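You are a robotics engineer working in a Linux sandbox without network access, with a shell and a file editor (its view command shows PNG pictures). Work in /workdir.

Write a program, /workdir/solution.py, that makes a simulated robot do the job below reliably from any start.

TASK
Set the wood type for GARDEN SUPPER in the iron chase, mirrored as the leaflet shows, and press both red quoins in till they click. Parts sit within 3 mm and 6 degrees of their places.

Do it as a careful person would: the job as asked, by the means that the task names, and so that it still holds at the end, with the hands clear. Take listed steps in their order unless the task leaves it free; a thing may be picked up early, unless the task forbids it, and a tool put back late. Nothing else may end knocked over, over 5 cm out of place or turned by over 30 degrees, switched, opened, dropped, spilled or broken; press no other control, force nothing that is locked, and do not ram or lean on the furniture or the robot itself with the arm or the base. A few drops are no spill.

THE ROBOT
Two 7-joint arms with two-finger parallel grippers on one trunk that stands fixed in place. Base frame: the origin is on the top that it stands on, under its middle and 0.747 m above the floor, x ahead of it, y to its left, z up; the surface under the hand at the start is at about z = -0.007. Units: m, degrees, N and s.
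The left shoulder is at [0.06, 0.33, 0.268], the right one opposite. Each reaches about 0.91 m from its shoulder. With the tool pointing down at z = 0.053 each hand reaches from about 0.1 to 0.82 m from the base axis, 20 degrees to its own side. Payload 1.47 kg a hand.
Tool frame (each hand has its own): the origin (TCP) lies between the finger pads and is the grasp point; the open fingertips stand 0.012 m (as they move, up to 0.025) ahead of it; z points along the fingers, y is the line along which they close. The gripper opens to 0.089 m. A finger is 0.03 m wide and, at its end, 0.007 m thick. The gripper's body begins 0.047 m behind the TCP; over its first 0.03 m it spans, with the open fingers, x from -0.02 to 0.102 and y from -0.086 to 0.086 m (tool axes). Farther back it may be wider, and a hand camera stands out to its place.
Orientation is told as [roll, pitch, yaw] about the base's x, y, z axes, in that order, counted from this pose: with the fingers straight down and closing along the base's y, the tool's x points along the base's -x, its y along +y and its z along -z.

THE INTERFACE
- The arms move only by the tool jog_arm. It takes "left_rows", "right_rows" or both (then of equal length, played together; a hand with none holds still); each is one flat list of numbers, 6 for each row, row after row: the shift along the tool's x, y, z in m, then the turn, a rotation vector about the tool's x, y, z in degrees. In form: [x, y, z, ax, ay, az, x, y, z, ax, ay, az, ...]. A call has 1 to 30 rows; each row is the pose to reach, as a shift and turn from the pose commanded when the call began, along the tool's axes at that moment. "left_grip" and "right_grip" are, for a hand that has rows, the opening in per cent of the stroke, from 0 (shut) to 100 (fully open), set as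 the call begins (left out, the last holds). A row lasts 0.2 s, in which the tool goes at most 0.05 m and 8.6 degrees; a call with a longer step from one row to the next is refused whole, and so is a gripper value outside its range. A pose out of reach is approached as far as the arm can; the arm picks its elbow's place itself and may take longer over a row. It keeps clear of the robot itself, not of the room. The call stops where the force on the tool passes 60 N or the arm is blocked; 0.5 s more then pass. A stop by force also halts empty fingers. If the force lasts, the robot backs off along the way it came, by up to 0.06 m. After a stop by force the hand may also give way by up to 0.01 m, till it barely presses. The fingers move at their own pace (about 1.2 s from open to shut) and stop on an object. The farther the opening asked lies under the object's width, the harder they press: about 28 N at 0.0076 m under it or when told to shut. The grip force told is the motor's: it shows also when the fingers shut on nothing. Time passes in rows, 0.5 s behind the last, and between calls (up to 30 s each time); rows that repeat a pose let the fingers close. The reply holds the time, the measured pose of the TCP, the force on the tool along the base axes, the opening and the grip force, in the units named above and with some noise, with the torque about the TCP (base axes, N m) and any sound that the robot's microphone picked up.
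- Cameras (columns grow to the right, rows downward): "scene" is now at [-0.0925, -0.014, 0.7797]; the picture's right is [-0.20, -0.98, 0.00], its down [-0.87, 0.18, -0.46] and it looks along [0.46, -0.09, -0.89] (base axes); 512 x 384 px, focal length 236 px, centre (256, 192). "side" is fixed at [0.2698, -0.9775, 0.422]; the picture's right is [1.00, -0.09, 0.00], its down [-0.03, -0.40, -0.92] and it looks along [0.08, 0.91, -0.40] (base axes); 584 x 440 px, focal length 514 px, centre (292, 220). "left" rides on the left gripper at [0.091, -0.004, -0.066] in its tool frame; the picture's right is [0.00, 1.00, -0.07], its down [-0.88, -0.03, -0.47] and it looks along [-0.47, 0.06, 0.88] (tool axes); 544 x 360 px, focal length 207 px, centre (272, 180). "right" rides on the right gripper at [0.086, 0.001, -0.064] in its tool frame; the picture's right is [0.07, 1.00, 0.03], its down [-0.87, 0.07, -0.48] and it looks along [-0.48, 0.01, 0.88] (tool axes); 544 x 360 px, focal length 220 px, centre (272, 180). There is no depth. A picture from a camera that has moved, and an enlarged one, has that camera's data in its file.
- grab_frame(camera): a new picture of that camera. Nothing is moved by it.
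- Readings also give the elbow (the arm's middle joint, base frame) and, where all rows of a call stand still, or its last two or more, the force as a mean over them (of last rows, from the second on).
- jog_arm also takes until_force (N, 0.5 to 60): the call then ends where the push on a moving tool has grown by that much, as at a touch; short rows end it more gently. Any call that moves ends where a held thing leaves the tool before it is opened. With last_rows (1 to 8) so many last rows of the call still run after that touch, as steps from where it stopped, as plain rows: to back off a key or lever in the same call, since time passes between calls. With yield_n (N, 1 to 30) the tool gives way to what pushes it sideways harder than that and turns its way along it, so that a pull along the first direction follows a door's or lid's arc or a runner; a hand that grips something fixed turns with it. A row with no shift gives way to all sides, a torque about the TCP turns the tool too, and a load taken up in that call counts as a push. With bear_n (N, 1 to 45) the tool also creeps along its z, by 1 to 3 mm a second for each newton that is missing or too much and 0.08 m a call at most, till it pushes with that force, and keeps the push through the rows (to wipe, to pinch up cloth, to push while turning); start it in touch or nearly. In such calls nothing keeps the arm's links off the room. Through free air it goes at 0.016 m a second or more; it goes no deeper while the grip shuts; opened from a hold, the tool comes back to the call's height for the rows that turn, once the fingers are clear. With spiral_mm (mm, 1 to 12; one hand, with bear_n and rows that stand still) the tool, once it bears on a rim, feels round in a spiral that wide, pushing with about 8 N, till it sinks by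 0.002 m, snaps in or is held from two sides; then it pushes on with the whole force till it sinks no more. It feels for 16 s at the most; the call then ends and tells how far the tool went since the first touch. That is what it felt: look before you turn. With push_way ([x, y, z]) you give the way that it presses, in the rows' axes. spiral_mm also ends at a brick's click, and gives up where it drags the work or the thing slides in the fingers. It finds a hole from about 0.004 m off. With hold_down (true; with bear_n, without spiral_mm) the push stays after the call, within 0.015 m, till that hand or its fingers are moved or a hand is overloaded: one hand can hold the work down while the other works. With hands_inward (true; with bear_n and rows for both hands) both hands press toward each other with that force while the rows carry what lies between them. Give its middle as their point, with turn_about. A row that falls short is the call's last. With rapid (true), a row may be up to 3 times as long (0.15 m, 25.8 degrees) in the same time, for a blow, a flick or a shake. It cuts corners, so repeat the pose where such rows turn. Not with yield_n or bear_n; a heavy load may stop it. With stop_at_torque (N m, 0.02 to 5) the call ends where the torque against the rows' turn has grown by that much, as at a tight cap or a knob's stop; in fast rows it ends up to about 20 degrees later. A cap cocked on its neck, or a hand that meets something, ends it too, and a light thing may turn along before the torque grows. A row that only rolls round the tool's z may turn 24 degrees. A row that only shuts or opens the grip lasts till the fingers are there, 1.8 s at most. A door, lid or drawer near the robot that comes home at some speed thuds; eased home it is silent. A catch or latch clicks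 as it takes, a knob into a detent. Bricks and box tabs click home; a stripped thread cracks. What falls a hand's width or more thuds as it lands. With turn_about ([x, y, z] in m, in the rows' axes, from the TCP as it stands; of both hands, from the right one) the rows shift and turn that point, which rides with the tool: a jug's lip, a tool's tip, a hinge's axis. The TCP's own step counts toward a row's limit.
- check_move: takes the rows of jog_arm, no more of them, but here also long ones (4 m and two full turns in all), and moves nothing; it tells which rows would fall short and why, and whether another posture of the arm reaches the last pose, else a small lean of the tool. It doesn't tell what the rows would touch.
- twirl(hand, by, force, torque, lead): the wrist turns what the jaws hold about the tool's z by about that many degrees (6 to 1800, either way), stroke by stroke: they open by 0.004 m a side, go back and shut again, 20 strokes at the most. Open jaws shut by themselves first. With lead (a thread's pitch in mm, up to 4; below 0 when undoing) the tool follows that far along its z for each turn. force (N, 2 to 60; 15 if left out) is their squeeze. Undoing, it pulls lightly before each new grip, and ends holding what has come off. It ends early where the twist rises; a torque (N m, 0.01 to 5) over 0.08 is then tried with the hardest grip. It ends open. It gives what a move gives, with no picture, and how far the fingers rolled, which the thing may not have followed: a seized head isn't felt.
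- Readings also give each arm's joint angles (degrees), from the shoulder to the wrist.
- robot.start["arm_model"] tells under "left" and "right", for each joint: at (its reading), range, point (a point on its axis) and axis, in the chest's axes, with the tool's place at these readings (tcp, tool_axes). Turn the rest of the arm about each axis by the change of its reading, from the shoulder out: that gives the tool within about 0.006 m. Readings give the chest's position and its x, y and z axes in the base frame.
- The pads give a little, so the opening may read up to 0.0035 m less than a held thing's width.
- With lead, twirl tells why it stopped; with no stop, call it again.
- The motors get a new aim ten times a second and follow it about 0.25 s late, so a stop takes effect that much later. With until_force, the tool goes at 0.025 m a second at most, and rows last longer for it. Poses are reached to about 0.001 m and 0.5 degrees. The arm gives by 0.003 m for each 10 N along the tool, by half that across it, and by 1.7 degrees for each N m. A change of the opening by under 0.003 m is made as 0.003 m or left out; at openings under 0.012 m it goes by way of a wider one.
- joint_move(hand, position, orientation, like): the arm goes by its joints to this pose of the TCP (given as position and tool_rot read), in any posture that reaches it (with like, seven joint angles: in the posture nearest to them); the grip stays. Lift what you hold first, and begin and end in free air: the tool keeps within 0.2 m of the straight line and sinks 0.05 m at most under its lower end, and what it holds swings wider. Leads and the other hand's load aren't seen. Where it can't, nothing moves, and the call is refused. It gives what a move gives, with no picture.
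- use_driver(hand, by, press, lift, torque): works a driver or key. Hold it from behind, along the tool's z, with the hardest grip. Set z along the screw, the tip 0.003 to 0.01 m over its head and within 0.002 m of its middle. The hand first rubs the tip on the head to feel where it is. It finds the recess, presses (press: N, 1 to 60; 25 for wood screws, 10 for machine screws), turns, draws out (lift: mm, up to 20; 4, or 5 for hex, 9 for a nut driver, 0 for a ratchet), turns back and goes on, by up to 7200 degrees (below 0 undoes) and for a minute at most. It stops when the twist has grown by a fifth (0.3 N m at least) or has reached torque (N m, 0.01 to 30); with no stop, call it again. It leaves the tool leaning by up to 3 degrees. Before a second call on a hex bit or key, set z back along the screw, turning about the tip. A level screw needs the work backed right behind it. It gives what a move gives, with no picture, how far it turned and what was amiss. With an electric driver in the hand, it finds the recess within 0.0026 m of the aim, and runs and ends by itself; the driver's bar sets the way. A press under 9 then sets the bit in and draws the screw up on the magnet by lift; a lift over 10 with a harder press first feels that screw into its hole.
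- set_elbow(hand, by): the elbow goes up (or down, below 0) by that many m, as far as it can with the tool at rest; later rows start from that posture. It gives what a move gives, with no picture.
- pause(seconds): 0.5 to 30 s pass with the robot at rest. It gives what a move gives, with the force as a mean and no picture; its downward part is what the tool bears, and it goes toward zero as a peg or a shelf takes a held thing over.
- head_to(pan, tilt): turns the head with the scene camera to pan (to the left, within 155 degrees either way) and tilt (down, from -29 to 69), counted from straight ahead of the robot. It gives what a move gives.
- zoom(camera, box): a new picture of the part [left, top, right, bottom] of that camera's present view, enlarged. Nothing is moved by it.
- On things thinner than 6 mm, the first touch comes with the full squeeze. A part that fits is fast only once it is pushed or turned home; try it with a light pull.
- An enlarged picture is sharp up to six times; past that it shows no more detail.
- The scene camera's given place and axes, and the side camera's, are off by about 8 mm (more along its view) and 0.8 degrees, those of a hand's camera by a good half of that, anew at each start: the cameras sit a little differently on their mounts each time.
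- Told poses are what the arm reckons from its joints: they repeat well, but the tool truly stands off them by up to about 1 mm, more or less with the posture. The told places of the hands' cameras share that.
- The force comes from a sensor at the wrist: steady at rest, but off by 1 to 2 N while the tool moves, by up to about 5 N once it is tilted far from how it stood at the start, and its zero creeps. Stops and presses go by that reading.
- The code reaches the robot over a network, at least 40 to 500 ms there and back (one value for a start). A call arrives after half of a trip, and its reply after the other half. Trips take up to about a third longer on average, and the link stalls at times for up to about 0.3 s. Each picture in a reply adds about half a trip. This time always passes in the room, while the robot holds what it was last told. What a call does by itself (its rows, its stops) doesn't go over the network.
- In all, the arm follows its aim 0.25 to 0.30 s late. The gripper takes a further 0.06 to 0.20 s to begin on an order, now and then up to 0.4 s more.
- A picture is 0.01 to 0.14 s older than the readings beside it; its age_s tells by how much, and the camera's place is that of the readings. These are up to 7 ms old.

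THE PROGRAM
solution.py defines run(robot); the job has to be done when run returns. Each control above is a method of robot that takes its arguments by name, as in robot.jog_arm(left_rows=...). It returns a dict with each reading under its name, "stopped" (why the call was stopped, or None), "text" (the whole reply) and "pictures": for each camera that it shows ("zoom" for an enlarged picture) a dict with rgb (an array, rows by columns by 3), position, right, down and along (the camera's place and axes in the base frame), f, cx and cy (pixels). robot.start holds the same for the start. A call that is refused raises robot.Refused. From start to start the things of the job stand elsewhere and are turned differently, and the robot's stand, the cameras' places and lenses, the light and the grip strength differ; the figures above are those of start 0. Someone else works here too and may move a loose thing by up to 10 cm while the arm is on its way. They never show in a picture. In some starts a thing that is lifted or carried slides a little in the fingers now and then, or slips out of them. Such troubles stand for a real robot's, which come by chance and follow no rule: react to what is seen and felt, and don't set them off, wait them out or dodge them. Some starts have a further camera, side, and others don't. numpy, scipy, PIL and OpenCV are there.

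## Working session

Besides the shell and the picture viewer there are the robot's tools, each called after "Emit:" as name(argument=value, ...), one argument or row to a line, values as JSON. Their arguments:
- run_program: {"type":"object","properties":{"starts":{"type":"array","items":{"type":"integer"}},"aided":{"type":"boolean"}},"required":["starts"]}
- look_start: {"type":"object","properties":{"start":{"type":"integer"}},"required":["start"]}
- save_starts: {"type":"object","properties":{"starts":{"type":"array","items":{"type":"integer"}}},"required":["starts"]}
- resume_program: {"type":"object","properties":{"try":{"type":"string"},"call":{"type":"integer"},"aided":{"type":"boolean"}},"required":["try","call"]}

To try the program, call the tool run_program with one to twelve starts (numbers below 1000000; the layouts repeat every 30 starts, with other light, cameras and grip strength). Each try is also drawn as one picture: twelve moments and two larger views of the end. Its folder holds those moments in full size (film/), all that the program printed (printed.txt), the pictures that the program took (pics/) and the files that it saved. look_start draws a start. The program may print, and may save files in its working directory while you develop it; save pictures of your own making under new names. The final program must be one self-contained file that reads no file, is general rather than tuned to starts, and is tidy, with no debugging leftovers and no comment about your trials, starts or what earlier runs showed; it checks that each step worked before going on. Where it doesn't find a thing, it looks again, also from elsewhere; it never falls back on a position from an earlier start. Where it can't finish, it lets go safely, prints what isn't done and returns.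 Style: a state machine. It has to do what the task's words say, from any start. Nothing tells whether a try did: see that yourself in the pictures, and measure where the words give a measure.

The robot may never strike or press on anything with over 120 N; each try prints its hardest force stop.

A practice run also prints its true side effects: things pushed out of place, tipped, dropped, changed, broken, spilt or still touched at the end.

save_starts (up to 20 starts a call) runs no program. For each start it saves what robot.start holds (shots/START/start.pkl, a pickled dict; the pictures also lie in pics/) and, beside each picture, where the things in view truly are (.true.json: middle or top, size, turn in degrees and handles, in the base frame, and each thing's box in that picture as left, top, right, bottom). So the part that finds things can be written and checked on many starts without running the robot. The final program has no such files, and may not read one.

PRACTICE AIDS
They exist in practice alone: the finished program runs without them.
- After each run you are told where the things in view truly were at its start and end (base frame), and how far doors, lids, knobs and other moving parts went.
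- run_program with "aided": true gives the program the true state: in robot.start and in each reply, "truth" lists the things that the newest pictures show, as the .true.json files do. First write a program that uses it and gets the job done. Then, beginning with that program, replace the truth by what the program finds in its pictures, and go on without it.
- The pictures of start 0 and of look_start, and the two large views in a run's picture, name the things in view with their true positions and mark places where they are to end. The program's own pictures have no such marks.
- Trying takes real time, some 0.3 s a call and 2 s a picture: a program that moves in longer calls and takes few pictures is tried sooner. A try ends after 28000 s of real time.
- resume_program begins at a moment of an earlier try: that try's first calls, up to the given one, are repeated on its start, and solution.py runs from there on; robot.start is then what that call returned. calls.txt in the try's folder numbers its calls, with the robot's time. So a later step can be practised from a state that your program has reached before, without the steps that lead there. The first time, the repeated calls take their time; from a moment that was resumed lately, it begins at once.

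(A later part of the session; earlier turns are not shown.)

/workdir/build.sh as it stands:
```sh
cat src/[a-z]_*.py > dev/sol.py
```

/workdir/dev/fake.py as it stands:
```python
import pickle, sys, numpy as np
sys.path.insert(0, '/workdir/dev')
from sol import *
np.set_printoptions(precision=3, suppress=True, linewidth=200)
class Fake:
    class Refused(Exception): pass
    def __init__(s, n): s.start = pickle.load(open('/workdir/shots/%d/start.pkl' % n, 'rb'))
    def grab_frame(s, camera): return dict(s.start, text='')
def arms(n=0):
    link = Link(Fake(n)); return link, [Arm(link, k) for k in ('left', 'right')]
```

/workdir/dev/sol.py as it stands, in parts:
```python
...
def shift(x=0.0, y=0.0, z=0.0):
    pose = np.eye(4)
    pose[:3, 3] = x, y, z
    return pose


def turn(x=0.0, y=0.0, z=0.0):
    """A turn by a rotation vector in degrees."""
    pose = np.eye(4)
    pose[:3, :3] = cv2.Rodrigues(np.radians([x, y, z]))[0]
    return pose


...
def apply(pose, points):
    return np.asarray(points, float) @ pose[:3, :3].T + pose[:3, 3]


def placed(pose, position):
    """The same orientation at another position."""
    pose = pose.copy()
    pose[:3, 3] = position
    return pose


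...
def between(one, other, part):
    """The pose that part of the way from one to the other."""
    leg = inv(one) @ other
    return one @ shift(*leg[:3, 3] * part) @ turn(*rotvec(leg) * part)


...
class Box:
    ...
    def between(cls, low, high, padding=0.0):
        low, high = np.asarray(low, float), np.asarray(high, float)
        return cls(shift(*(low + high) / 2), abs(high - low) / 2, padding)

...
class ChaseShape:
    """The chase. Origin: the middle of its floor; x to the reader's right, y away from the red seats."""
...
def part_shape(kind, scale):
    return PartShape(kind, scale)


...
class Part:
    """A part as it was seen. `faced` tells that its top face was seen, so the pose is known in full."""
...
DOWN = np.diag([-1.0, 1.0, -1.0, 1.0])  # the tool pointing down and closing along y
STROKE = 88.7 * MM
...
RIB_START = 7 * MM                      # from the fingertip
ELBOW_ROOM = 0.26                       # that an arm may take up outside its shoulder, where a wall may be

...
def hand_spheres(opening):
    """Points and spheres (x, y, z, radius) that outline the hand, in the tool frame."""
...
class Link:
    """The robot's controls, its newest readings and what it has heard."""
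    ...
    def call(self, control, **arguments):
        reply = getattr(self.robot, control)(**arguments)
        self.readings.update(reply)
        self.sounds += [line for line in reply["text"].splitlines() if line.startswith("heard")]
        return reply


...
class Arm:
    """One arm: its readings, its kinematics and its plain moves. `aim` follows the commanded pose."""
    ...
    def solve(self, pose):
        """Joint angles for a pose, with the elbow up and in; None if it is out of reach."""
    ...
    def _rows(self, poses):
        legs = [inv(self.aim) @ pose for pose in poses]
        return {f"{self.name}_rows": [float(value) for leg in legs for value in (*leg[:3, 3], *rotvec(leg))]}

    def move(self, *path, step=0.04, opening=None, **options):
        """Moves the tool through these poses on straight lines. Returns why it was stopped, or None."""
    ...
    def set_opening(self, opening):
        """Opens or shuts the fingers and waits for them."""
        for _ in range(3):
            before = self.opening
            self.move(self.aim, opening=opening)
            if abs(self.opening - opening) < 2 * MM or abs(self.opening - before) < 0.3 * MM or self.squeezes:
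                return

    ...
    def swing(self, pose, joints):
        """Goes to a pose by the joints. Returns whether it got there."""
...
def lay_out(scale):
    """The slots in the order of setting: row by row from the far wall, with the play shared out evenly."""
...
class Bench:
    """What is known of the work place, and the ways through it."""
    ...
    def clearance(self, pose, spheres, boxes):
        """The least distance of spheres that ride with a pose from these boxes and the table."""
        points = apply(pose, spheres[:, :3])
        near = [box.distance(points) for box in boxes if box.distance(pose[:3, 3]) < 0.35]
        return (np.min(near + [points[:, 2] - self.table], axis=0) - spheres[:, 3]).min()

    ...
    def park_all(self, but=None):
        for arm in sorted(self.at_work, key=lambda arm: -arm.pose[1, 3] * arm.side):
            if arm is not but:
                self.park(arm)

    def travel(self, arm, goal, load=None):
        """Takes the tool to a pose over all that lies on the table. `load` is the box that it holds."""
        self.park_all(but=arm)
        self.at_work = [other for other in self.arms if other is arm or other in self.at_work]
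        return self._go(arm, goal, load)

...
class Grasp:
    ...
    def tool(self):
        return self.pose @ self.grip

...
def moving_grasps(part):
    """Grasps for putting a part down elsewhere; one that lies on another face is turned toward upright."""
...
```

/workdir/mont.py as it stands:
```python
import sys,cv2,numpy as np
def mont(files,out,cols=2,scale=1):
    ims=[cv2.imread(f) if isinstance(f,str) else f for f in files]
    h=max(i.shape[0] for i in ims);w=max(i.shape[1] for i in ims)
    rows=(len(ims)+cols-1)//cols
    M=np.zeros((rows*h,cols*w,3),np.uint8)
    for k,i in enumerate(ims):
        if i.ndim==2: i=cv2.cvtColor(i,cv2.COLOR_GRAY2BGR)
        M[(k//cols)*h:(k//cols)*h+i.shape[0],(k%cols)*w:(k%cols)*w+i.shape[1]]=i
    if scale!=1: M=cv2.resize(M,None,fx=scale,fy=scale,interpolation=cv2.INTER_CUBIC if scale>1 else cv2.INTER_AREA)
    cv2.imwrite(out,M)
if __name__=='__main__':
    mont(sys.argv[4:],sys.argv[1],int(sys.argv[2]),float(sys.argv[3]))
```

```bash
cd /workdir; cat > lg.sh <<'EOF'
# condensed log: hides routine lines
grep -v '^\s*$' $1/printed.txt | grep -Ev '  chase True|  leave |  slide True|sits .* True|grip True|pick .* cost [01]\.[0-9] lean [0-9] .*carry' | cut -c1-${2:-150}
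EOF
sh lg.sh runs/018_start0 | grep -v 'LOOK.*tilt0'
```

```text
20|31 cal left 1.0465 [337.  -84.6   2.9] -89.48
24|44   swing True [ 39.9  -4.7   3.9 143.8   0.6  41.1 132.6] [ 62.5   0.3   0.  129.3 -12.   73.2 157.8] [ 47.6   0.2  14.8 129.4 -11.9  73.  157.6]
33|60 cal right 1.0456 [336.9 -85.1   2.8] -89.47
52|65 survey quoin 1.00 (378,-517); strip 0.99 (437,-370); strip 0.97 (314,-391); strip 0.90 (355,-339); P 0.89 (528,-385); R 0.87 (433,284); P 0.86 (
52|65   REFUSED ('joint_move',) it found no way there; nothing moved
52|65   swing False [-16.1 -39.7   0.1 122.8   0.4  96.8 -16.1] [ 12.4 -79.6  50.  174.7  49.4  83.1  16.5] [-16.1 -39.7   0.1 122.8   0.4  96.8 -16.1
52|65   REFUSED ('joint_move',) it found no way there; nothing moved
52|65   swing False [-16.1 -39.7   0.1 122.8   0.4  96.8 -16.1] [ 12.4 -79.6  50.  174.7  49.4  83.1  16.5] [-16.1 -39.7   0.1 122.8   0.4  96.8 -16.1
52|65   REFUSED ('joint_move',) it found no way there; nothing moved
52|65   swing False [-16.1 -39.7   0.1 122.8   0.4  96.8 -16.1] [  8.7 -83.2  50.  173.1  49.6  87.7  14. ] [-16.1 -39.7   0.1 122.8   0.4  96.8 -16.1
54|138   REFUSED ('joint_move',) it found no way there; nothing moved
54|138   swing False [ 30.  -20.1   1.4 153.1   0.7  47.1  16.3] [ 12.4 -79.6  50.  174.7  49.4  83.1  16.5] [ 30.  -20.1   1.4 153.1   0.7  47.1  16.
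56|141   REFUSED ('joint_move',) it found no way there; nothing moved
56|141   swing False [ 30.  -20.1   1.4 153.1   0.7  47.   16.2] [ 12.4 -79.6  50.  174.7  49.4  83.1  16.5] [ 30.  -20.1   1.4 153.1   0.7  47.   16.
58|143   REFUSED ('joint_move',) it found no way there; nothing moved
58|143   swing False [ 30.4 -20.2   1.  153.    0.5  47.2  13.8] [  8.7 -83.2  50.  173.1  49.6  87.7  14. ] [ 30.4 -20.2   1.  153.    0.5  47.2  13.
60|147   REFUSED ('joint_move',) it found no way there; nothing moved
60|147   swing False [ -0.5 -23.    0.6 149.9   0.3  53.1  16.5] [ 12.4 -79.6  50.  174.7  49.4  83.1  16.5] [ -0.5 -23.    0.6 149.9   0.3  53.1  16.
62|149   REFUSED ('joint_move',) it found no way there; nothing moved
62|149   swing False [ -0.5 -23.    0.6 149.9   0.3  53.1  16.4] [ 12.4 -79.6  50.  174.7  49.4  83.1  16.5] [ -0.5 -23.    0.6 149.9   0.3  53.1  16.
64|152   REFUSED ('joint_move',) it found no way there; nothing moved
64|152   swing False [ -0.1 -23.    0.2 149.9   0.   53.1  14.1] [  8.7 -83.2  50.  173.1  49.6  87.7  14. ] [ -0.1 -23.    0.2 149.9   0.   53.1  14.
64|152   NOGO right [ 163.7 -174.8  116. ] [ -0.1 -23.    0.2 149.9   0.   53.1  14.1] [ 12.4 -79.6  50.  174.7  49.4  83.1  16.5]
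64|152   REFUSED ('joint_move',) it found no way there; nothing moved
64|152   swing False [ -0.1 -23.    0.2 149.9   0.   53.1  14.1] [ 12.4 -79.6  50.  174.7  49.4  83.1  16.5] [ -0.1 -23.    0.2 149.9   0.   53.1  14.
64|152   REFUSED ('joint_move',) it found no way there; nothing moved
64|152   swing False [ -0.1 -23.    0.2 149.9   0.   53.1  14.1] [ 12.4 -79.6  50.  174.7  49.4  83.1  16.5] [ -0.1 -23.    0.2 149.9   0.   53.1  14.
64|152   REFUSED ('joint_move',) it found no way there; nothing moved
64|152   swing False [ -0.1 -23.    0.2 149.9   0.   53.1  14.1] [  8.7 -83.2  50.  173.1  49.6  87.7  14. ] [ -0.1 -23.    0.2 149.9   0.   53.1  14.
66|157   REFUSED ('joint_move',) it found no way there; nothing moved
66|157   swing False [ 29.9 -20.2   1.5 153.    0.6  47.2  16.2] [ 12.4 -79.6  50.  174.7  49.4  83.1  16.5] [ 29.9 -20.2   1.5 153.    0.6  47.2  16.
68|160   REFUSED ('joint_move',) it found no way there; nothing moved
68|160   swing False [ 29.9 -20.2   1.5 153.    0.6  47.1  16.2] [ 12.4 -79.6  50.  174.7  49.4  83.1  16.5] [ 29.9 -20.2   1.5 153.    0.6  47.1  16.
70|162   REFUSED ('joint_move',) it found no way there; nothing moved
70|162   swing False [ 30.2 -20.2   1.2 153.1   0.4  47.1  14. ] [  8.7 -83.2  50.  173.1  49.6  87.7  14. ] [ 30.2 -20.2   1.2 153.1   0.4  47.1  14.
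72|166   REFUSED ('joint_move',) it found no way there; nothing moved
72|166   swing False [ -0.6 -23.    0.6 149.8   0.3  53.3  16.1] [ 12.4 -79.6  50.  174.7  49.4  83.1  16.5] [ -0.6 -23.    0.6 149.8   0.3  53.3  16.
74|169   REFUSED ('joint_move',) it found no way there; nothing moved
74|169   swing False [ -0.6 -23.    0.6 149.8   0.3  53.3  16.1] [ 12.4 -79.6  50.  174.7  49.4  83.1  16.5] [ -0.6 -23.    0.6 149.8   0.3  53.3  16.
76|171   REFUSED ('joint_move',) it found no way there; nothing moved
76|171   swing False [ -0.2 -23.    0.3 149.8   0.1  53.2  14.2] [  8.7 -83.2  50.  173.1  49.6  87.7  14. ] [ -0.2 -23.    0.3 149.8   0.1  53.2  14.
76|171   NOGO right [ 163.7 -174.8  116. ] [ -0.2 -23.    0.3 149.8   0.1  53.2  14.2] [ 12.4 -79.6  50.  174.7  49.4  83.1  16.5]
180|382   swing True [ 20.7  11.2  -0.1 130.   -0.2  38.9  59.4] [ 31.2  -0.2   0.  144.9  -0.   35.3 -59.3] [ 18.5  -0.2  12.8 144.9   0.   35.3 -59.
224|464   swing True [-14.9  -1.8   9.  147.4   0.6  34.2  67.5] [ 38.    1.    0.  144.5  -0.   34.5 -52.4] [  9.    1.2  29.1 144.3  -1.   34.6 -51.
243|502   push None [-33.7   7.5][0.6 0.3] [-10.6   6.6][0.4 0.2] [-5.   6.6][-1.2 -0.3]* 1.2
270|549   REFUSED ('joint_move',) it found no way there; nothing moved
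270|549   swing False [ 44.5   1.3   0.8 140.4  -0.8  37.8 -44.7] [ -9.8 -97.1  50.  179.3  50.1  97.6 -99.3] [ 44.5   1.3   0.8 140.4  -0.8  37.8 -44
270|549   REFUSED ('joint_move',) it found no way there; nothing moved
270|549   swing False [ 44.5   1.3   0.8 140.4  -0.8  37.8 -44.7] [ -9.8 -97.1  50.  179.3  50.1  97.6 -99.3] [ 44.5   1.3   0.8 140.4  -0.8  37.8 -44
271|552   REFUSED ('joint_move',) it found no way there; nothing moved
271|552   swing False [ 44.2  -3.2   1.1 138.8  -0.6  43.8 -44.9] [ -18.2 -103.    50.   176.5   50.6  105.2 -105.4] [ 44.2  -3.2   1.1 138.8  -0.6  4
273|557   REFUSED ('joint_move',) it found no way there; nothing moved
273|557   swing False [ 31.5 -20.2  -0.2 153.    0.1  47.1 -99.4] [ -9.8 -97.1  50.  179.3  50.1  97.6 -99.3] [ 31.5 -20.2  -0.2 153.    0.1  47.1 -99
275|560   REFUSED ('joint_move',) it found no way there; nothing moved
275|560   swing False [ 31.5 -20.2  -0.2 153.    0.1  47.1 -99.2] [ -9.8 -97.1  50.  179.3  50.1  97.6 -99.3] [ 31.5 -20.2  -0.2 153.    0.1  47.1 -99
277|563   REFUSED ('joint_move',) it found no way there; nothing moved
277|563   swing False [  32.5  -20.3   -1.3  153.1   -0.4   47.1 -105.4] [ -18.2 -103.    50.   176.5   50.6  105.2 -105.4] [  32.5  -20.3   -1.3  153
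279|566   REFUSED ('joint_move',) it found no way there; nothing moved
279|566   swing False [  0.  -23.1   0.1 149.9   0.   53.2 -99.4] [ -9.8 -97.1  50.  179.3  50.1  97.6 -99.3] [  0.  -23.1   0.1 149.9   0.   53.2 -99
281|569   REFUSED ('joint_move',) it found no way there; nothing moved
281|569   swing False [  0.  -23.1   0.1 149.9   0.   53.2 -99.5] [ -9.8 -97.1  50.  179.3  50.1  97.6 -99.3] [  0.  -23.1   0.1 149.9   0.   53.2 -99
283|572   REFUSED ('joint_move',) it found no way there; nothing moved
283|572   swing False [   1.   -23.1   -0.9  149.9   -0.5   53.2 -104.9] [ -18.2 -103.    50.   176.5   50.6  105.2 -105.4] [   1.   -23.1   -0.9  149
283|572   NOGO right [ 189.4 -247.3  112.6] [   1.   -23.1   -0.9  149.9   -0.5   53.2 -104.9] [ -9.8 -97.1  50.  179.3  50.1  97.6 -99.3]
283|572   REFUSED ('joint_move',) it found no way there; nothing moved
283|572   swing False [   1.   -23.1   -0.9  149.9   -0.5   53.2 -104.9] [ -14.5  -73.2   50.   173.8   48.8   77.3 -129.6] [   1.   -23.1   -0.9  149
283|572   REFUSED ('joint_move',) it found no way there; nothing moved
283|572   swing False [   1.   -23.1   -0.9  149.9   -0.5   53.2 -104.9] [ -14.5  -73.2   50.   173.8   48.8   77.3 -129.6] [   1.   -23.1   -0.9  149
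283|572   REFUSED ('joint_move',) it found no way there; nothing moved
283|572   swing False [   1.   -23.1   -0.9  149.9   -0.5   53.2 -104.9] [ -18.7  -77.9   50.   171.9   49.    83.2 -132.4] [   1.   -23.1   -0.9  149
285|577   REFUSED ('joint_move',) it found no way there; nothing moved
285|577   swing False [  32.1  -20.3   -0.7  153.2   -0.5   47.  -129.1] [ -14.5  -73.2   50.   173.8   48.8   77.3 -129.6] [  32.1  -20.3   -0.7  153
287|580   REFUSED ('joint_move',) it found no way there; nothing moved
287|580   swing False [  32.1  -20.3   -0.7  153.2   -0.5   47.  -129. ] [ -14.5  -73.2   50.   173.8   48.8   77.3 -129.6] [  32.1  -20.3   -0.7  153
289|582   REFUSED ('joint_move',) it found no way there; nothing moved
289|582   swing False [  32.6  -20.3   -1.2  153.2   -0.7   46.9 -132. ] [ -18.7  -77.9   50.   171.9   49.    83.2 -132.4] [  32.6  -20.3   -1.2  153
291|586   REFUSED ('joint_move',) it found no way there; nothing moved
291|586   swing False [   0.4  -22.9   -0.3  149.8   -0.1   53.2 -129.3] [ -14.5  -73.2   50.   173.8   48.8   77.3 -129.6] [   0.4  -22.9   -0.3  149
293|588   REFUSED ('joint_move',) it found no way there; nothing moved
293|588   swing False [   0.4  -22.9   -0.4  149.8   -0.1   53.2 -129.3] [ -14.5  -73.2   50.   173.8   48.8   77.3 -129.6] [   0.4  -22.9   -0.4  149
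295|591   REFUSED ('joint_move',) it found no way there; nothing moved
295|591   swing False [   0.9  -22.9   -0.9  149.9   -0.4   53.2 -132.2] [ -18.7  -77.9   50.   171.9   49.    83.2 -132.4] [   0.9  -22.9   -0.9  149
295|591   NOGO right [ 233.1 -235.9  112.6] [   0.9  -22.9   -0.9  149.9   -0.4   53.2 -132.2] [ -14.5  -73.2   50.   173.8   48.8   77.3 -129.6]
302|606 LOOK daisy (row 3, place 2) -> daisy 0.83 [ 167 -216    5] yaw158 tilt5 err[-0.2 -0.8  0.8] y1 T0
375|757   push None [-33.7   7.5][0.8 0.1] [-10.4   6.8][0.3 0. ] [-4.   6.3][-1.4  0.5]* 1.9
429|858   swing True [ 43.5 -13.  -48.7 170.9  26.8 -13.7 -34.9] [-31.   10.6  25.  149.1   5.2  -8.6 -12.9] [-29.5  10.6  18.7 148.5 -18.1  -8.2   6.
430|858 LOOK P (row 5, place 3) -> P 0.87 [ 527 -384    7] yaw-85 tilt12 err[ 0.4 -0.7  0.3] y-0 T13
436|872   pick right cost 1.0 lean 12 open 7.0 w 31.3/31.4 -> carry
461|919   pick left cost 1.0 lean 0 open 7.0 w 88.7/31.4 -> inspect
467|927   around [395.6 177.7   6.6] ['P 0.88 [313 172   3] yaw']
469|934   REFUSED ('joint_move',) it found no way there; nothing moved
469|934   swing False [ 11.9 -23.   -0.8 161.3  -0.5  41.9 -67.3] [-16.5 -75.8  50.  175.7  49.3  78.5 -92.3] [ 11.9 -23.   -0.8 161.3  -0.5  41.9 -67
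469|934   REFUSED ('joint_move',) it found no way there; nothing moved
469|934   swing False [ 11.9 -23.   -0.8 161.3  -0.5  41.9 -67.3] [-16.5 -75.8  50.  175.7  49.3  78.5 -92.3] [ 11.9 -23.   -0.8 161.3  -0.5  41.9 -67
470|936   REFUSED ('joint_move',) it found no way there; nothing moved
470|936   swing False [ 11.9 -26.   -0.8 160.   -0.6  46.  -67.3] [-22.9 -82.5  50.  172.9  49.5  87.  -96.7] [ 11.9 -26.   -0.8 160.   -0.6  46.  -67
472|940   REFUSED ('joint_move',) it found no way there; nothing moved
472|940   swing False [ 31.4 -20.3  -0.1 153.2  -0.1  47.1 -92.3] [-16.5 -75.8  50.  175.7  49.3  78.5 -92.3] [ 31.4 -20.3  -0.1 153.2  -0.1  47.1 -92
474|943   REFUSED ('joint_move',) it found no way there; nothing moved
474|943   swing False [ 31.4 -20.3  -0.1 153.2  -0.1  47.1 -92.1] [-16.5 -75.8  50.  175.7  49.3  78.5 -92.3] [ 31.4 -20.3  -0.1 153.2  -0.1  47.1 -92
476|946   REFUSED ('joint_move',) it found no way there; nothing moved
476|946   swing False [ 32.1 -20.3  -0.9 153.2  -0.4  47.1 -96.4] [-22.9 -82.5  50.  172.9  49.5  87.  -96.7] [ 32.1 -20.3  -0.9 153.2  -0.4  47.1 -96
478|949   REFUSED ('joint_move',) it found no way there; nothing moved
478|949   swing False [  0.2 -23.   -0.3 149.9  -0.1  53.2 -92.3] [-16.5 -75.8  50.  175.7  49.3  78.5 -92.3] [  0.2 -23.   -0.3 149.9  -0.1  53.2 -92
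480|952   REFUSED ('joint_move',) it found no way there; nothing moved
480|952   swing False [  0.2 -23.   -0.3 149.9  -0.1  53.2 -92.4] [-16.5 -75.8  50.  175.7  49.3  78.5 -92.3] [  0.2 -23.   -0.3 149.9  -0.1  53.2 -92
482|954   REFUSED ('joint_move',) it found no way there; nothing moved
482|954   swing False [  1.  -23.   -1.1 149.9  -0.5  53.2 -96.2] [-22.9 -82.5  50.  172.9  49.5  87.  -96.7] [  1.  -23.   -1.1 149.9  -0.5  53.2 -96
482|954   NOGO left [230.9 252.2 107.4] [  1.  -23.   -1.1 149.9  -0.5  53.2 -96.2] [-16.5 -75.8  50.  175.7  49.3  78.5 -92.3]
482|954   REFUSED ('joint_move',) it found no way there; nothing moved
482|954   swing False [  1.  -23.   -1.1 149.9  -0.5  53.2 -96.2] [ -20.1  -68.4   50.   173.5   48.3   72.7 -105. ] [  1.  -23.   -1.1 149.9  -0.5  5
482|954   REFUSED ('joint_move',) it found no way there; nothing moved
482|954   swing False [  1.  -23.   -1.1 149.9  -0.5  53.2 -96.2] [ -20.1  -68.4   50.   173.5   48.3   72.7 -105. ] [  1.  -23.   -1.1 149.9  -0.5  5
492|974   STOP joint_move stopped (left hand): the held thing left the tool; the commanded pose is now the measured one
492|974   swing False [ 30.6 -18.4   0.2 162.6   0.5  35.8 -50.6] [ 60.1  17.5   0.  120.5  -0.   42.  150.7] [ 39.4  -3.1   4.1 144.7   0.5  38.5  33
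492|974   NOGO left [ 309.5 -104.3   77.2] [ 39.4  -3.1   4.1 144.7   0.5  38.5  33.6] [ 60.1  18.1   0.  120.6  -0.   41.3 150.7]
492|974   RECOVER
549|1087   STOP jog_arm stopped in row 4 (left hand): the held thing left the tool; the commanded pose is now the measured one
549|1087   RECOVER
581|1145   push None [-23.   7.][-0.1 -0.1] [-16.8   6.9][-0.1  0.1] [-13.5   7. ][-2.1  0.7]* 1.9
588|1159   push None [-22.3   7. ][-0.2  0.5] [-17.   7.][-0.4  0.1] [-13.5   7.7][-1.5  1.1]* 1.9
595|1172   push None [-22.    6.8][0.1 0.1] [-16.9   6.3][-0.1 -0.1] [-13.2   7.2][-1.7  1.1]* 1.9
631|1247   push None [-29.2  10.8][-0.5  0.5]* [-9.9 10.8][0.3 0.4] [-5.2 11.6][-0.7  3.8]* 1.2
658|1301   HEARD heard: snap
675|1342 LOOK quoin (row 7, place 2) -> quoin 0.69 [ 383 -208    3] yaw1 tilt90
681|1356   pick right cost 5.7 lean 0 open 7.0 w 52.4/52.3 -> put_aside
681|1356   PUT_ASIDE
702|1397 LOOK quoin (row 7, place 2) -> quoin 0.79 [ 380 -280    8] yaw1 tilt90
708|1410   pick right cost 5.6 lean 0 open 7.0 w 52.1/52.3 -> put_aside
708|1410   PUT_ASIDE
728|1449 LOOK quoin (row 7, place 2) -> quoin 0.90 [ 380 -279    9] yaw-0 tilt90
734|1462   pick right cost 5.6 lean 0 open 7.0 w 52.4/52.3 -> put_aside
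734|1462   PUT_ASIDE
754|1501 LOOK quoin (row 7, place 2) -> quoin 0.80 [ 380 -280    8] yaw-0 tilt90
760|1515   pick right cost 5.6 lean 0 open 7.0 w 52.4/52.3 -> put_aside
760|1515   PUT_ASIDE
780|1550 LOOK quoin (row 7, place 2) -> quoin 0.77 [ 380 -280    9] yaw-180 tilt90
786|1564   pick right cost 5.6 lean 0 open 7.0 w 52.4/52.3 -> put_aside
786|1564   PUT_ASIDE
806|1595 LOOK quoin (row 7, place 2) -> quoin 0.93 [ 380 -280    9] yaw0 tilt90
812|1608   pick right cost 5.6 lean 0 open 7.0 w 52.4/52.3 -> put_aside
812|1608   PUT_ASIDE
832|1649 LOOK quoin (row 7, place 2) -> quoin 0.82 [ 380 -280    8] yaw0 tilt90
838|1662   pick right cost 5.6 lean 0 open 7.0 w 52.4/52.3 -> put_aside
838|1662   PUT_ASIDE
858|1695 LOOK quoin (row 7, place 2) -> quoin 0.82 [ 380 -280    8] yaw-180 tilt90
864|1708   pick right cost 5.6 lean 0 open 7.0 w 52.4/52.3 -> put_aside
864|1708   PUT_ASIDE
876|1726 LOOK quoin (row 7, place 2) -> quoin 0.87 [ 380 -280    8] yaw0 tilt90
882|1744   pick right cost 5.6 lean 0 open 7.0 w 52.4/52.3 -> put_aside
882|1744   PUT_ASIDE
902|1784 LOOK quoin (row 7, place 2) -> quoin 0.86 [ 380 -280    8] yaw0 tilt90
908|1796   pick right cost 5.6 lean 0 open 7.0 w 52.1/52.3 -> put_aside
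908|1796   PUT_ASIDE
928|1831 LOOK quoin (row 7, place 2) -> quoin 0.79 [ 380 -279    8] yaw180 tilt90
934|1844   STOP jog_arm stopped in row 3 (right hand): the held thing left the tool; the commanded pose is now the measured one
934|1844   RECOVER
946|1868   STOP jog_arm stopped in row 4 (right hand): the held thing left the tool; the commanded pose is now the measured one
946|1868   RECOVER
965|1903   HEARD heard: snap
970|1910   REVIEW
Done: the type is set and both quoins have clicked.
real 1630 cpu 171 set 20
```

View /workdir/runs/018_start0/film.png

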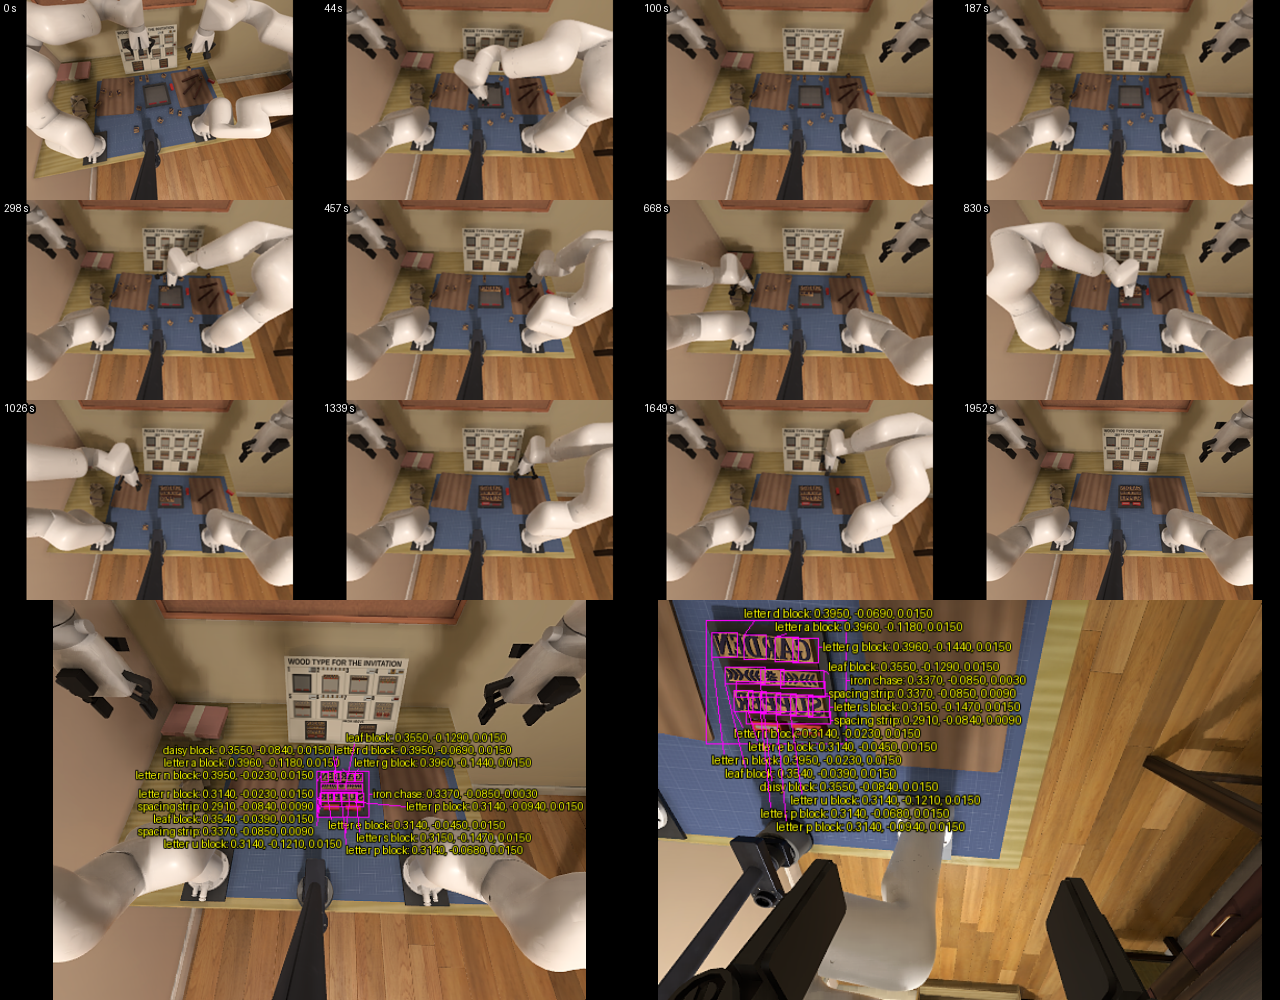

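```bash
cd /workdir && cat > lg.sh <<'EOF'
# condensed log: hides routine lines
grep -v '^\s*$' $1/printed.txt | grep -Ev '  chase True|  leave |  slide True|sits .* True|grip True|pick .* cost [01]\.[0-9] lean [0-9] .*carry|REFUSED|  swing |LOOK.*tilt0|  push |PUT_ASIDE| cal |survey' | cut -c1-${2:-130}
EOF
sh lg.sh runs/018_start1 | head -70; grep -c REFUSED runs/018_start1/printed.txt; echo; grep -v '^\s*$' runs/018_start0/printed.txt | grep -v 'REFUSED\|swing' | awk -F'|' '($1>=486&&$1<=515)||($1>=543&&$1<=562)||($1>=928)' | cut -c1-130 | head -32
```

```text
134|258   NOGO left [ 97.5 177.2 113. ] [ -0.9 -23.    0.9 149.8   0.4  53.3  89. ] [ 33.7 -94.9  50.  178.9  50.1  95.7  94.6]
146|277   NOGO left [ 97.5 177.2 113. ] [ -0.6 -23.1   0.5 150.    0.5  53.2  89.2] [ 33.7 -94.9  50.  178.9  50.1  95.7  94.6]
158|294   NOGO left [144.6 167.6 113. ] [ -1.3 -23.2   1.4 150.    0.6  53.2 109.6] [ 19.7 -80.4  50.  175.6  49.5  83.2 113.1]
160|296 LOOK R (row 1, place 4) -> R 0.88 [192 234   7] yaw63 tilt11 err[-0.3  0.6 -0.8] y0 T12
173|321   NOGO right [179.9 239.5  81.4] [   2.   -23.    -2.   149.9   -0.8   53.3 -152.8] [  81.5   30.5    0.   101.1  -15.    
173|321   pick right cost 2.3 lean 11 open 7.0 w 88.8/31.9 -> inspect
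186|342   NOGO left [152.6 200.9 114.4] [  0.1 -23.1  -0.1 150.    0.   53.2   8.1] [ 11.1 -94.6  50.  178.4  50.1  95.6  12.3]
198|359   NOGO left [152.6 200.9 114.4] [ -0.2 -23.2   0.2 150.    0.   53.1   7.9] [ 11.1 -94.6  50.  178.4  50.1  95.6  12.3]
213|382   NOGO left [ 96.7 177.3 114.4] [ -0.7 -23.    0.6 149.8   0.4  53.3  89.2] [ 33.2 -95.8  50.  178.6  50.1  96.6  94.2]
225|399   NOGO left [143.8 167.8 114.4] [ -0.9 -23.2   0.9 150.    0.4  53.2 109.7] [ 19.4 -81.2  50.  175.5  49.6  84.1 112.9]
227|401 LOOK R (row 1, place 4) -> R 0.88 [192 234   7] yaw64 tilt11 err[-0.3  0.7 -1. ] y1 T12
240|425   NOGO right [179.9 237.9  81.2] [  0.  -23.   -0.1 149.8   0.1  53.2  26.4] [ 81.3  29.5   0.  103.1 -15.3  46.1  28.5]
240|425   pick right cost 2.0 lean 11 open 7.0 w 88.8/31.9 -> inspect
253|446   NOGO left [152.8 201.4 114.2] [  0.1 -23.    0.  149.9  -0.1  53.2   8.1] [ 11.1 -94.6  50.  178.5  50.1  95.6  12.2]
265|463   NOGO left [152.8 201.4 114.2] [  0.  -23.2   0.  149.9   0.   53.2   8. ] [ 11.1 -94.6  50.  178.5  50.1  95.6  12.2]
280|486   NOGO left [ 96.5 177.1 114.2] [ -0.7 -23.1   0.6 150.    0.4  53.1  89.4] [ 33.4 -95.5  50.  178.6  50.1  96.4  94.4]
292|503   NOGO left [143.7 167.5 114.2] [ -0.9 -23.1   0.8 149.9   0.5  53.2 109.7] [ 19.6 -81.   50.  175.5  49.6  83.9 113.1]
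294|505 LOOK R (row 1, place 4) -> R 0.87 [192 234   7] yaw64 tilt11 err[-0.3  0.8 -0.6] y1 T12
307|531   NOGO right [179.7 237.7  81.7] [   1.9  -23.    -1.9  149.8   -0.9   53.2 -152.5] [  81.3   29.2    0.   103.5  -15.5   
307|531   pick right cost 4.9 lean 11 open 7.0 w 88.8/31.9 -> inspect
320|552   NOGO left [152.9 201.7 114.6] [ -0.2 -23.1   0.2 150.    0.2  53.1   7.6] [ 10.7 -94.9  50.  178.4  50.1  95.9  11.9]
332|569   NOGO left [152.9 201.7 114.6] [  0.  -23.    0.1 149.8   0.1  53.2   7.8] [ 10.7 -94.9  50.  178.4  50.1  95.9  11.9]
347|590   NOGO left [ 96.4 177.  114.6] [ -0.7 -23.1   0.7 149.9   0.4  53.2  89.7] [ 33.2 -95.7  50.  178.5  50.1  96.6  94.3]
359|607   NOGO left [143.6 167.5 114.6] [ -0.8 -23.1   0.8 149.9   0.5  53.2 110. ] [ 19.5 -81.2  50.  175.4  49.6  84.1 113. ]
361|609 LOOK R (row 1, place 4) -> R 0.89 [192 234   7] yaw64 tilt11 err[-0.5  0.7 -0.7] y1 T12
374|633   NOGO right [179.7 238.   81.5] [ -0.3 -23.    0.3 149.8   0.1  53.3  26.8] [ 81.4  29.5   0.  103.  -15.3  46.2  28.7]
374|633   pick right cost 5.0 lean 11 open 7.0 w 88.8/31.9 -> inspect
387|653   NOGO left [152.6 201.3 114.5] [  0.3 -23.1  -0.2 149.9  -0.1  53.3   8. ] [ 11.  -94.7  50.  178.4  50.1  95.7  12.2]
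399|670   NOGO left [152.6 201.3 114.5] [  0.  -23.    0.  149.9  -0.1  53.2   7.7] [ 11.  -94.7  50.  178.4  50.1  95.7  12.2]
414|691   NOGO left [ 96.4 177.2 114.5] [ -0.9 -23.    0.9 149.8   0.4  53.3  89.5] [ 33.3 -95.7  50.  178.6  50.1  96.6  94.3]
426|708   NOGO left [143.6 167.6 114.5] [ -1.1 -23.2   1.1 150.    0.5  53.2 109.8] [ 19.5 -81.2  50.  175.4  49.6  84.1 113. ]
428|710 LOOK R (row 1, place 4) -> R 0.87 [192 234   7] yaw64 tilt11 err[-0.3  0.7 -0.5] y1 T12
434|726   pick left cost 1.2 lean 21 open 7.0 w 24.4/24.4 -> put_aside
513|867 LOOK strip (row 2, place 1) -> strip 0.99 [472 -88   2] yaw85 tilt3 err[-0.8  0.6 -1.1] y0 T3
529|904   slide False [ -5.6 -20.5  11. ] [-0.3  0.5 -0.5]
529|904   BACK_OUT
530|906   NOGO right [219.8 393.5  60.7] [ 40.9   5.9   3.9 136.3  -2.5  38.3 -49.7] None
542|930   NOGO left [176.6 460.3 112.3] [-15.9 -39.8   0.3 122.8   0.1  97.1 -15.7] [ -90.3  -84.4   50.   176.8   49.8   86.4 -11
546|935 LOOK strip (row 2, place 1) -> strip 0.97 [202 418   3] yaw-91 tilt4 err[-0.5 -1.  -0.5] y-0 T4
552|955   pick left cost 1.4 lean 34 open 7.0 w 15.2/14.9 -> put_aside
561|969   NOGO left [187.  414.2 111.5] [-52.8 -17.1  -1.2 162.5  19.3  61.   22.7] [-75.2 -97.2  50.  179.7  50.   97.4 -74.9]
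577|995   NOGO left [242.9 378.7 111.5] [ -0.8 -23.2   0.8 149.9   0.5  53.2  93.3] [-57.3 -76.5  50.  175.   49.2  79.8  96.6]
579|998 LOOK strip (row 2, place 1) -> strip 0.90 [219 421   4] yaw-90 tilt3 err[-0.8  0.1  0.3] y0 T2
585|1021   pick left cost 2.5 lean 3 open 7.0 w 14.9/14.9 -> carry
630|1124   grip False score 0.60 45 [0. 0. 0.] [0. 0. 0.] tip 14.1
643|1144 LOOK leaf (row 3, place 1) -> leaf 0.83 [321 240   9] yaw90 tilt5 err[ 0.1 -0.  -0.5] y0 T0
666|1185 LOOK daisy (row 3, place 2) -> daisy 0.83 [ 456 -287   10] yaw27 tilt8 err[ 1.  -0.7 -0.2] y2 T0
744|1337   sits strip False 0.60 [-0.1 -0.6  2. ] [14.3  0.1 -0.1]
923|1681 LOOK strip (row 6, place 1) -> strip 0.70 [ 522 -137    5] yaw98 tilt5
975|1780   HEARD heard: snap
984|1796 LOOK quoin (row 7, place 2) -> quoin 0.73 [ 380 -409    9] yaw96 tilt11
990|1812   pick right cost 0.7 lean 11 open 7.0 w 53.2/53.1 -> carry
992|1815   STOP joint_move stopped (right hand): the held thing left the tool; the commanded pose is now the measured one
992|1815   NOGO right [283.7 -61.8  74.6] [  33.1   -6.6    3.1  151.5   -1.7   37.5 -108.2] [  50.2   -6.2    0.   152.9   -0.   
992|1815   RECOVER
1011|1853   HEARD heard: snap
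1016|1860   REVIEW
Done: the type is set and both quoins have clicked.
real 1571 cpu 174 set 20
206

491|971   pick left cost 1.0 lean 0 open 7.0 w 31.3/31.4 -> carry
492|974   STOP joint_move stopped (left hand): the held thing left the tool; the commanded pose is now the measured one
492|974   NOGO left [ 309.5 -104.3   77.2] [ 39.4  -3.1   4.1 144.7   0.5  38.5  33.6] [ 60.1  18.1   0.  120.6  -0.   41.3 150.7]
492|974   RECOVER
498|982 LOOK P (row 5, place 4) -> P 0.87 [344  83  11] yaw146 tilt0 err[-0.2  0.3  1. ] y-1 T0
504|996   pick left cost 1.0 lean 0 open 7.0 w 31.3/31.4 -> carry
507|1001   grip True score 0.81 1 [ 0.3 -0.2 -0. ] [0.3 1.  0.4] tip 13.6
508|1001   chase True [336.9 -84.8   2.9] -89.50 share 0.93
510|1008   slide True [-2.2 -3.6  2.3] [ 1.4 -0.  -0.2]
511|1010   leave [-2.2 -3.6  1. ] [ 1.3 -0.2  0.3]
515|1016   sits P True 0.81 [-0.5 -3.3  0. ] [0.  0.  0.1]
543|1074 LOOK S (row 5, place 6) -> S 0.86 [474  81  10] yaw-145 tilt0 err[0.1 0.2 0.5] y1 T0
549|1087   STOP jog_arm stopped in row 4 (left hand): the held thing left the tool; the commanded pose is now the measured one
549|1087   RECOVER
555|1094 LOOK S (row 5, place 6) -> S 0.85 [474  82  10] yaw-144 tilt0 err[ 0.  -0.1  0.7] y1 T0
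561|1108   pick left cost 1.1 lean 0 open 7.0 w 31.6/31.4 -> carry
928|1831 LOOK quoin (row 7, place 2) -> quoin 0.79 [ 380 -279    8] yaw180 tilt90
934|1844   STOP jog_arm stopped in row 3 (right hand): the held thing left the tool; the commanded pose is now the measured one
934|1844   RECOVER
940|1852 LOOK quoin (row 7, place 2) -> quoin 0.84 [ 381 -302   10] yaw2 tilt0
946|1868   STOP jog_arm stopped in row 4 (right hand): the held thing left the tool; the commanded pose is now the measured one
946|1868   RECOVER
952|1875 LOOK quoin (row 7, place 2) -> quoin 0.90 [ 382 -299   10] yaw10 tilt0
958|1888   pick right cost 0.6 lean 0 open 7.0 w 52.4/52.3 -> carry
961|1894   grip True score 0.94 1 [ 0.4  0.1 -0.6] [ 0.1  2.5 -0. ] tip 13.0
962|1894   chase True [336.9 -85.    2.6] -89.45 share 1.00
965|1903   HEARD heard: snap
966|1904   leave [-0.5 -0.5  1. ] [ 1.7 -1.7  4.3]
970|1910   sits quoin True 0.94 [-0.   0.3  0. ] [0.  0.  0.1]
970|1910   REVIEW
974|1916   sits N True 0.81 [0.1 0.3 0.1] [-0.3 -0.8  0.3]
974|1916   sits E True 0.84 [-0.6  0.4  0.3] [-0.3  0.7  0.3]
```

```bash
cd /workdir && cat > seg.sh <<'EOF'
grep -v '^\s*$' $1/printed.txt | grep -v 'REFUSED\|swing' | awk -F'|' "\$1>=$2&&\$1<=$3" | cut -c1-${4:-140}
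EOF
sh seg.sh runs/018_start1 513 529; for r in 0 1; do grep -h -A3 'w 1[45]\.[0-9]/' runs/018_start$r/printed.txt | grep -E 'grip|slide'; done; grep -h -A1 'w 2[01]\.[0-9]/' runs/018_start*/printed.txt | grep grip; python3 mont.py /tmp/m.png 3 0.8 runs/018_start1/v0526.png runs/018_start1/v0527.png runs/018_start1/v0630.png
```

```text
513|867 LOOK strip (row 2, place 1) -> strip 0.99 [472 -88   2] yaw85 tilt3 err[-0.8  0.6 -1.1] y0 T3
522|892   pick right cost 1.8 lean 3 open 4.5 w 14.9/14.9 -> carry
526|896   grip True score 0.71 45 [0.6 0.2 3.2] [ 0.3 -3.9  0.1] tip 7.2
527|896   chase True [348.1 -13.3   2. ] -83.64 share 0.99
529|904   slide False [ -5.6 -20.5  11. ] [-0.3  0.5 -0.5]
529|904   BACK_OUT
226|465   grip True score 0.90 1 [0.1 0.4 0.9] [-0.1  0.2 -0.2] tip 7.4
358|720   grip True score 0.77 1 [-0.8  0.1  3.2] [-0.3 -1.2 -0.2] tip 9.4
361|727   slide True [ -0.8 -21.1  10.4] [0.4 0.7 0. ]
614|1212   grip True score 0.93 1 [-1.1  0.1  0.4] [ 0.1  0.4 -0.1] tip 6.8
617|1219   slide True [ -1.4 -17.2   9.9] [0.6 0.6 0.4]
526|896   grip True score 0.71 45 [0.6 0.2 3.2] [ 0.3 -3.9  0.1] tip 7.2
529|904   slide False [ -5.6 -20.5  11. ] [-0.3  0.5 -0.5]
591|1034   grip True score 0.99 1 [1.4 0.2 3.5] [-0.6 -4.4  0.3] tip 7.1
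594|1042   slide True [ -4.4 -20.7  12.1] [0.8 0.2 0.9]
722|1296   grip True score 0.93 1 [-0.2  0.1  0.8] [-0.1 -0.5 -0.1] tip 7.5
725|1303   slide True [ -0.9 -20.4  10.5] [0.4 0.8 0. ]
933|1704   grip True score 0.87 1 [ 0.4  0.2 -0.1] [-0.3  0.5 -0.1] tip 6.5
936|1711   slide True [ -1.3 -17.6  10.1] [ 0.7  0.9 -0.1]
262|533   grip True score 0.69 45 [-0.1  0.  -0.2] [0.8 0.1 0.2] tip 13.5
314|635   grip True score 0.80 45 [-0.4 -0.2  0.7] [ 2.4  1.2 -0.8] tip 13.8
335|672   grip True score 0.64 45 [-0.4 -0.   0.5] [-0.2 -0.   0.6] tip 14.3
630|1124   grip False score 0.60 45 [0. 0. 0.] [0. 0. 0.] tip 14.1
652|1160   grip True score 0.62 45 [-0.1 -0.4 -1.1] [ 0.2 -0.4  0.1] tip 12.9
676|1202   grip True score 0.75 45 [-2.1 -0.2  0.4] [ 1.1 -4.2 -0.5] tip 13.5
699|1247   grip True score 0.68 45 [-0.  -0.  -0.1] [-0.1 -0.   0.6] tip 14.0
```

View /tmp/m.png

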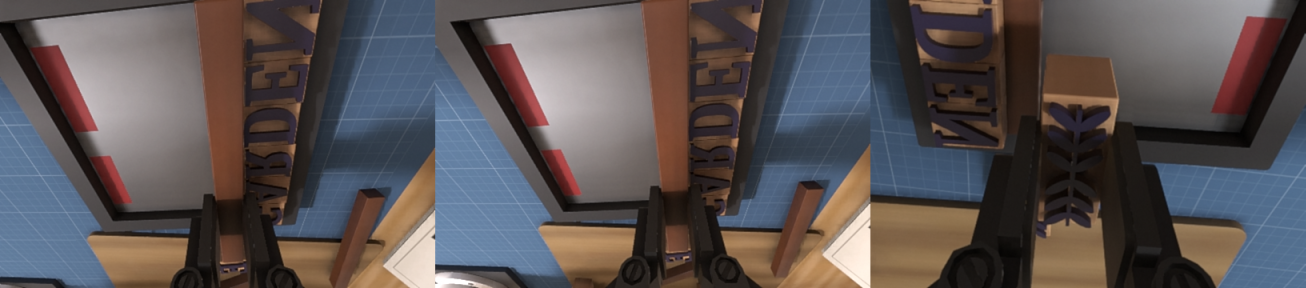

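```bash
cd /workdir && cat > dev/x7.py <<'EOF'

import pickle
def run(robot):
    link = Link(robot); A = [Arm(link, k) for k in ('left','right')]
    b = Bench(A); b.park_all()
    rng = np.random.default_rng(int(abs(robot.start['left_position'][1])*1e4))
    arm = A[1]; out = []
    hub = shift(*arm.shoulder + (0.28, 0.2, -0.13)) @ turn(z=180) @ DOWN
    b.travel(arm, hub)
    for k in range(260):
        if k % 65 == 0: arm.set_opening(STROKE if k % 130 == 0 else 0.045)
        while True:
            which = rng.choice(3, p=(.55, .3, .15)); c = [arm.shoulder, A[0].shoulder, np.array([-.05, 0, 0])][which]
            ang = np.radians(rng.uniform(*[(-30, 100), (-110, 0), (-60, 60)][which])); r = rng.uniform(0.08, 0.27 if which == 0 else 0.22)
            lean = rng.choice([0, 0, 15, 30, 45, 60]) * (which == 0)
            p = shift(c[0] + r*np.cos(ang), c[1] + r*np.sin(ang), rng.uniform(0.075, 0.13)) @ turn(z=np.degrees(ang) + rng.uniform(-40, 40)) @ turn(y=lean) @ turn(z=rng.uniform(0, 360) if lean < 20 else rng.choice([0, 180])) @ DOWN
            q = arm.solve(p); sp = hand_spheres(arm.opening)
            if q is not None and -0.005 < b.clearance(p, sp, b.body) + 0 and b.clearance(p, sp, []) > 0.045: break
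        mid = placed(p, hub[:3, 3]); qm = arm.solve(mid)
        rec = dict(which=which, pose=p, q=q, opening=arm.opening)
        rec['jm'] = arm.swing(p, q); rec['got'] = arm.joints
        if rec['jm']:
            arm.swing(hub, arm.solve(hub)) or arm.move(placed(arm.aim, hub[:3, 3]))
        elif qm is not None and arm.swing(mid, qm):
            rec['cm'] = [l for l in link.call('check_move', **arm._rows([between(mid, p, t) for t in (.33, .67, 1)]))['text'].splitlines() if 'short' in l]
        out.append(rec)
        pickle.dump(out, open('out.pkl', 'wb'))
    print(' '*3000)
EOF
sh build.sh; cat dev/sol.py dev/x7.py | sed 's/^ELBOW_ROOM = 0.26/ELBOW_ROOM = 0.5/' > solution.py
cat > /tmp/t.py <<'EOF'
import sys; sys.path.insert(0,'/workdir/dev')
from fake import *
link,A=arms(0); b=Bench(A); b.chase=shift(.337,-.085,.003)@turn(z=-89.5); b.chase_shape=ChaseShape(1.046); b.table=-.0065; b.slots=lay_out(b.scale)
p=Part(part_shape('quoin',b.scale), shift(.38,-.28,.009)@turn(x=90),.9)
for g in moving_grasps(p):
    if g.rest[2,2]>.5:
        sp=hand_spheres(g.width+.014); pts=apply(g.tool,sp[:,:3]); z=pts[:,2]-sp[:,3]-b.table
        print(round(g.cost,2), g.width, g.tool[:3,2], z.min(), sp[z.argmin()], [a.solve(g.tool) for a in A])
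EOF
python3 /tmp/t.py
```

```text
0.75 0.052300000000000006 [ 0.     0.5   -0.866] 0.011391602859744013 [0.015 0.033 0.019 0.   ] [None, array([ -7.847,   3.422,   0.   , 153.39 ,  50.821,  39.699,  37.646])]
1.5 0.052300000000000006 [ 0.     0.866 -0.5  ] 0.010350826688953433 [-0.015  0.033  0.019  0.   ] [None, array([ -26.085,   22.323,    0.   ,  140.98 ,   56.849,   68.288, -163.862])]
```

Emit:
run_program(
  starts=[1],
  aided=true,
)

```text
start 1: the program ran to its end; ended at 1484 s after 594 calls; force stops 0; side effects: none; picture: runs/019_start1/film.png
truly, at the start (base frame, m): iron chase middle [0.348, -0.013, 0.003], turned -84.0 degrees; letter g block middle [0.492, 0.105, 0.005], turned -162.0 degrees; letter a block middle [0.4, 0.225, 0.011], turned -30.0 degrees; letter r block middle [0.192, 0.233, 0.009], turned 63.0 degrees; letter d block middle [0.492, 0.05, 0.005], turned -68.0 degrees; letter e block middle [0.396, -0.154, 0.011], turned 104.0 degrees; letter n block middle [0.204, -0.081, 0.005], turned 131.0 degrees; spacing strip middle [0.384, -0.253, 0.005], turned 41.0 degrees; leaf block middle [0.363, 0.119, 0.005], turned 97.0 degrees; daisy block middle [0.455, -0.286, 0.011], turned -155.0 degrees; leaf block middle [0.263, 0.183, 0.011], turned -54.0 degrees; spacing strip middle [0.473, -0.089, 0.003], turned -95.0 degrees; letter s block middle [0.374, 0.327, 0.011], turned 116.0 degrees; letter u block middle [0.498, 0.233, 0.011], turned -160.0 degrees; letter p block middle [0.256, -0.296, 0.011], turned 176.0 degrees; letter p block middle [0.486, 0.368, 0.011], turned -49.0 degrees
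truly, at the end (base frame, m): iron chase middle [0.348, -0.013, 0.003], turned -84.0 degrees; letter g block middle [0.492, 0.105, 0.005], turned -162.0 degrees; letter a block middle [0.4, 0.225, 0.011], turned -30.0 degrees; letter r block middle [0.192, 0.233, 0.009], turned 63.0 degrees; letter d block middle [0.492, 0.05, 0.005], turned -68.0 degrees; letter e block middle [0.396, -0.154, 0.011], turned 104.0 degrees; letter n block middle [0.204, -0.081, 0.005], turned 131.0 degrees; spacing strip middle [0.384, -0.253, 0.005], turned 41.0 degrees; leaf block middle [0.363, 0.119, 0.005], turned 97.0 degrees; daisy block middle [0.455, -0.286, 0.011], turned -155.0 degrees; leaf block middle [0.263, 0.183, 0.011], turned -54.0 degrees; spacing strip middle [0.473, -0.089, 0.003], turned -95.0 degrees; letter s block middle [0.374, 0.327, 0.011], turned 116.0 degrees; letter u block middle [0.498, 0.233, 0.011], turned -160.0 degrees; letter p block middle [0.217, -0.295, 0.009], turned -151.0 degrees; letter p block middle [0.486, 0.368, 0.011], turned -49.0 degrees
```

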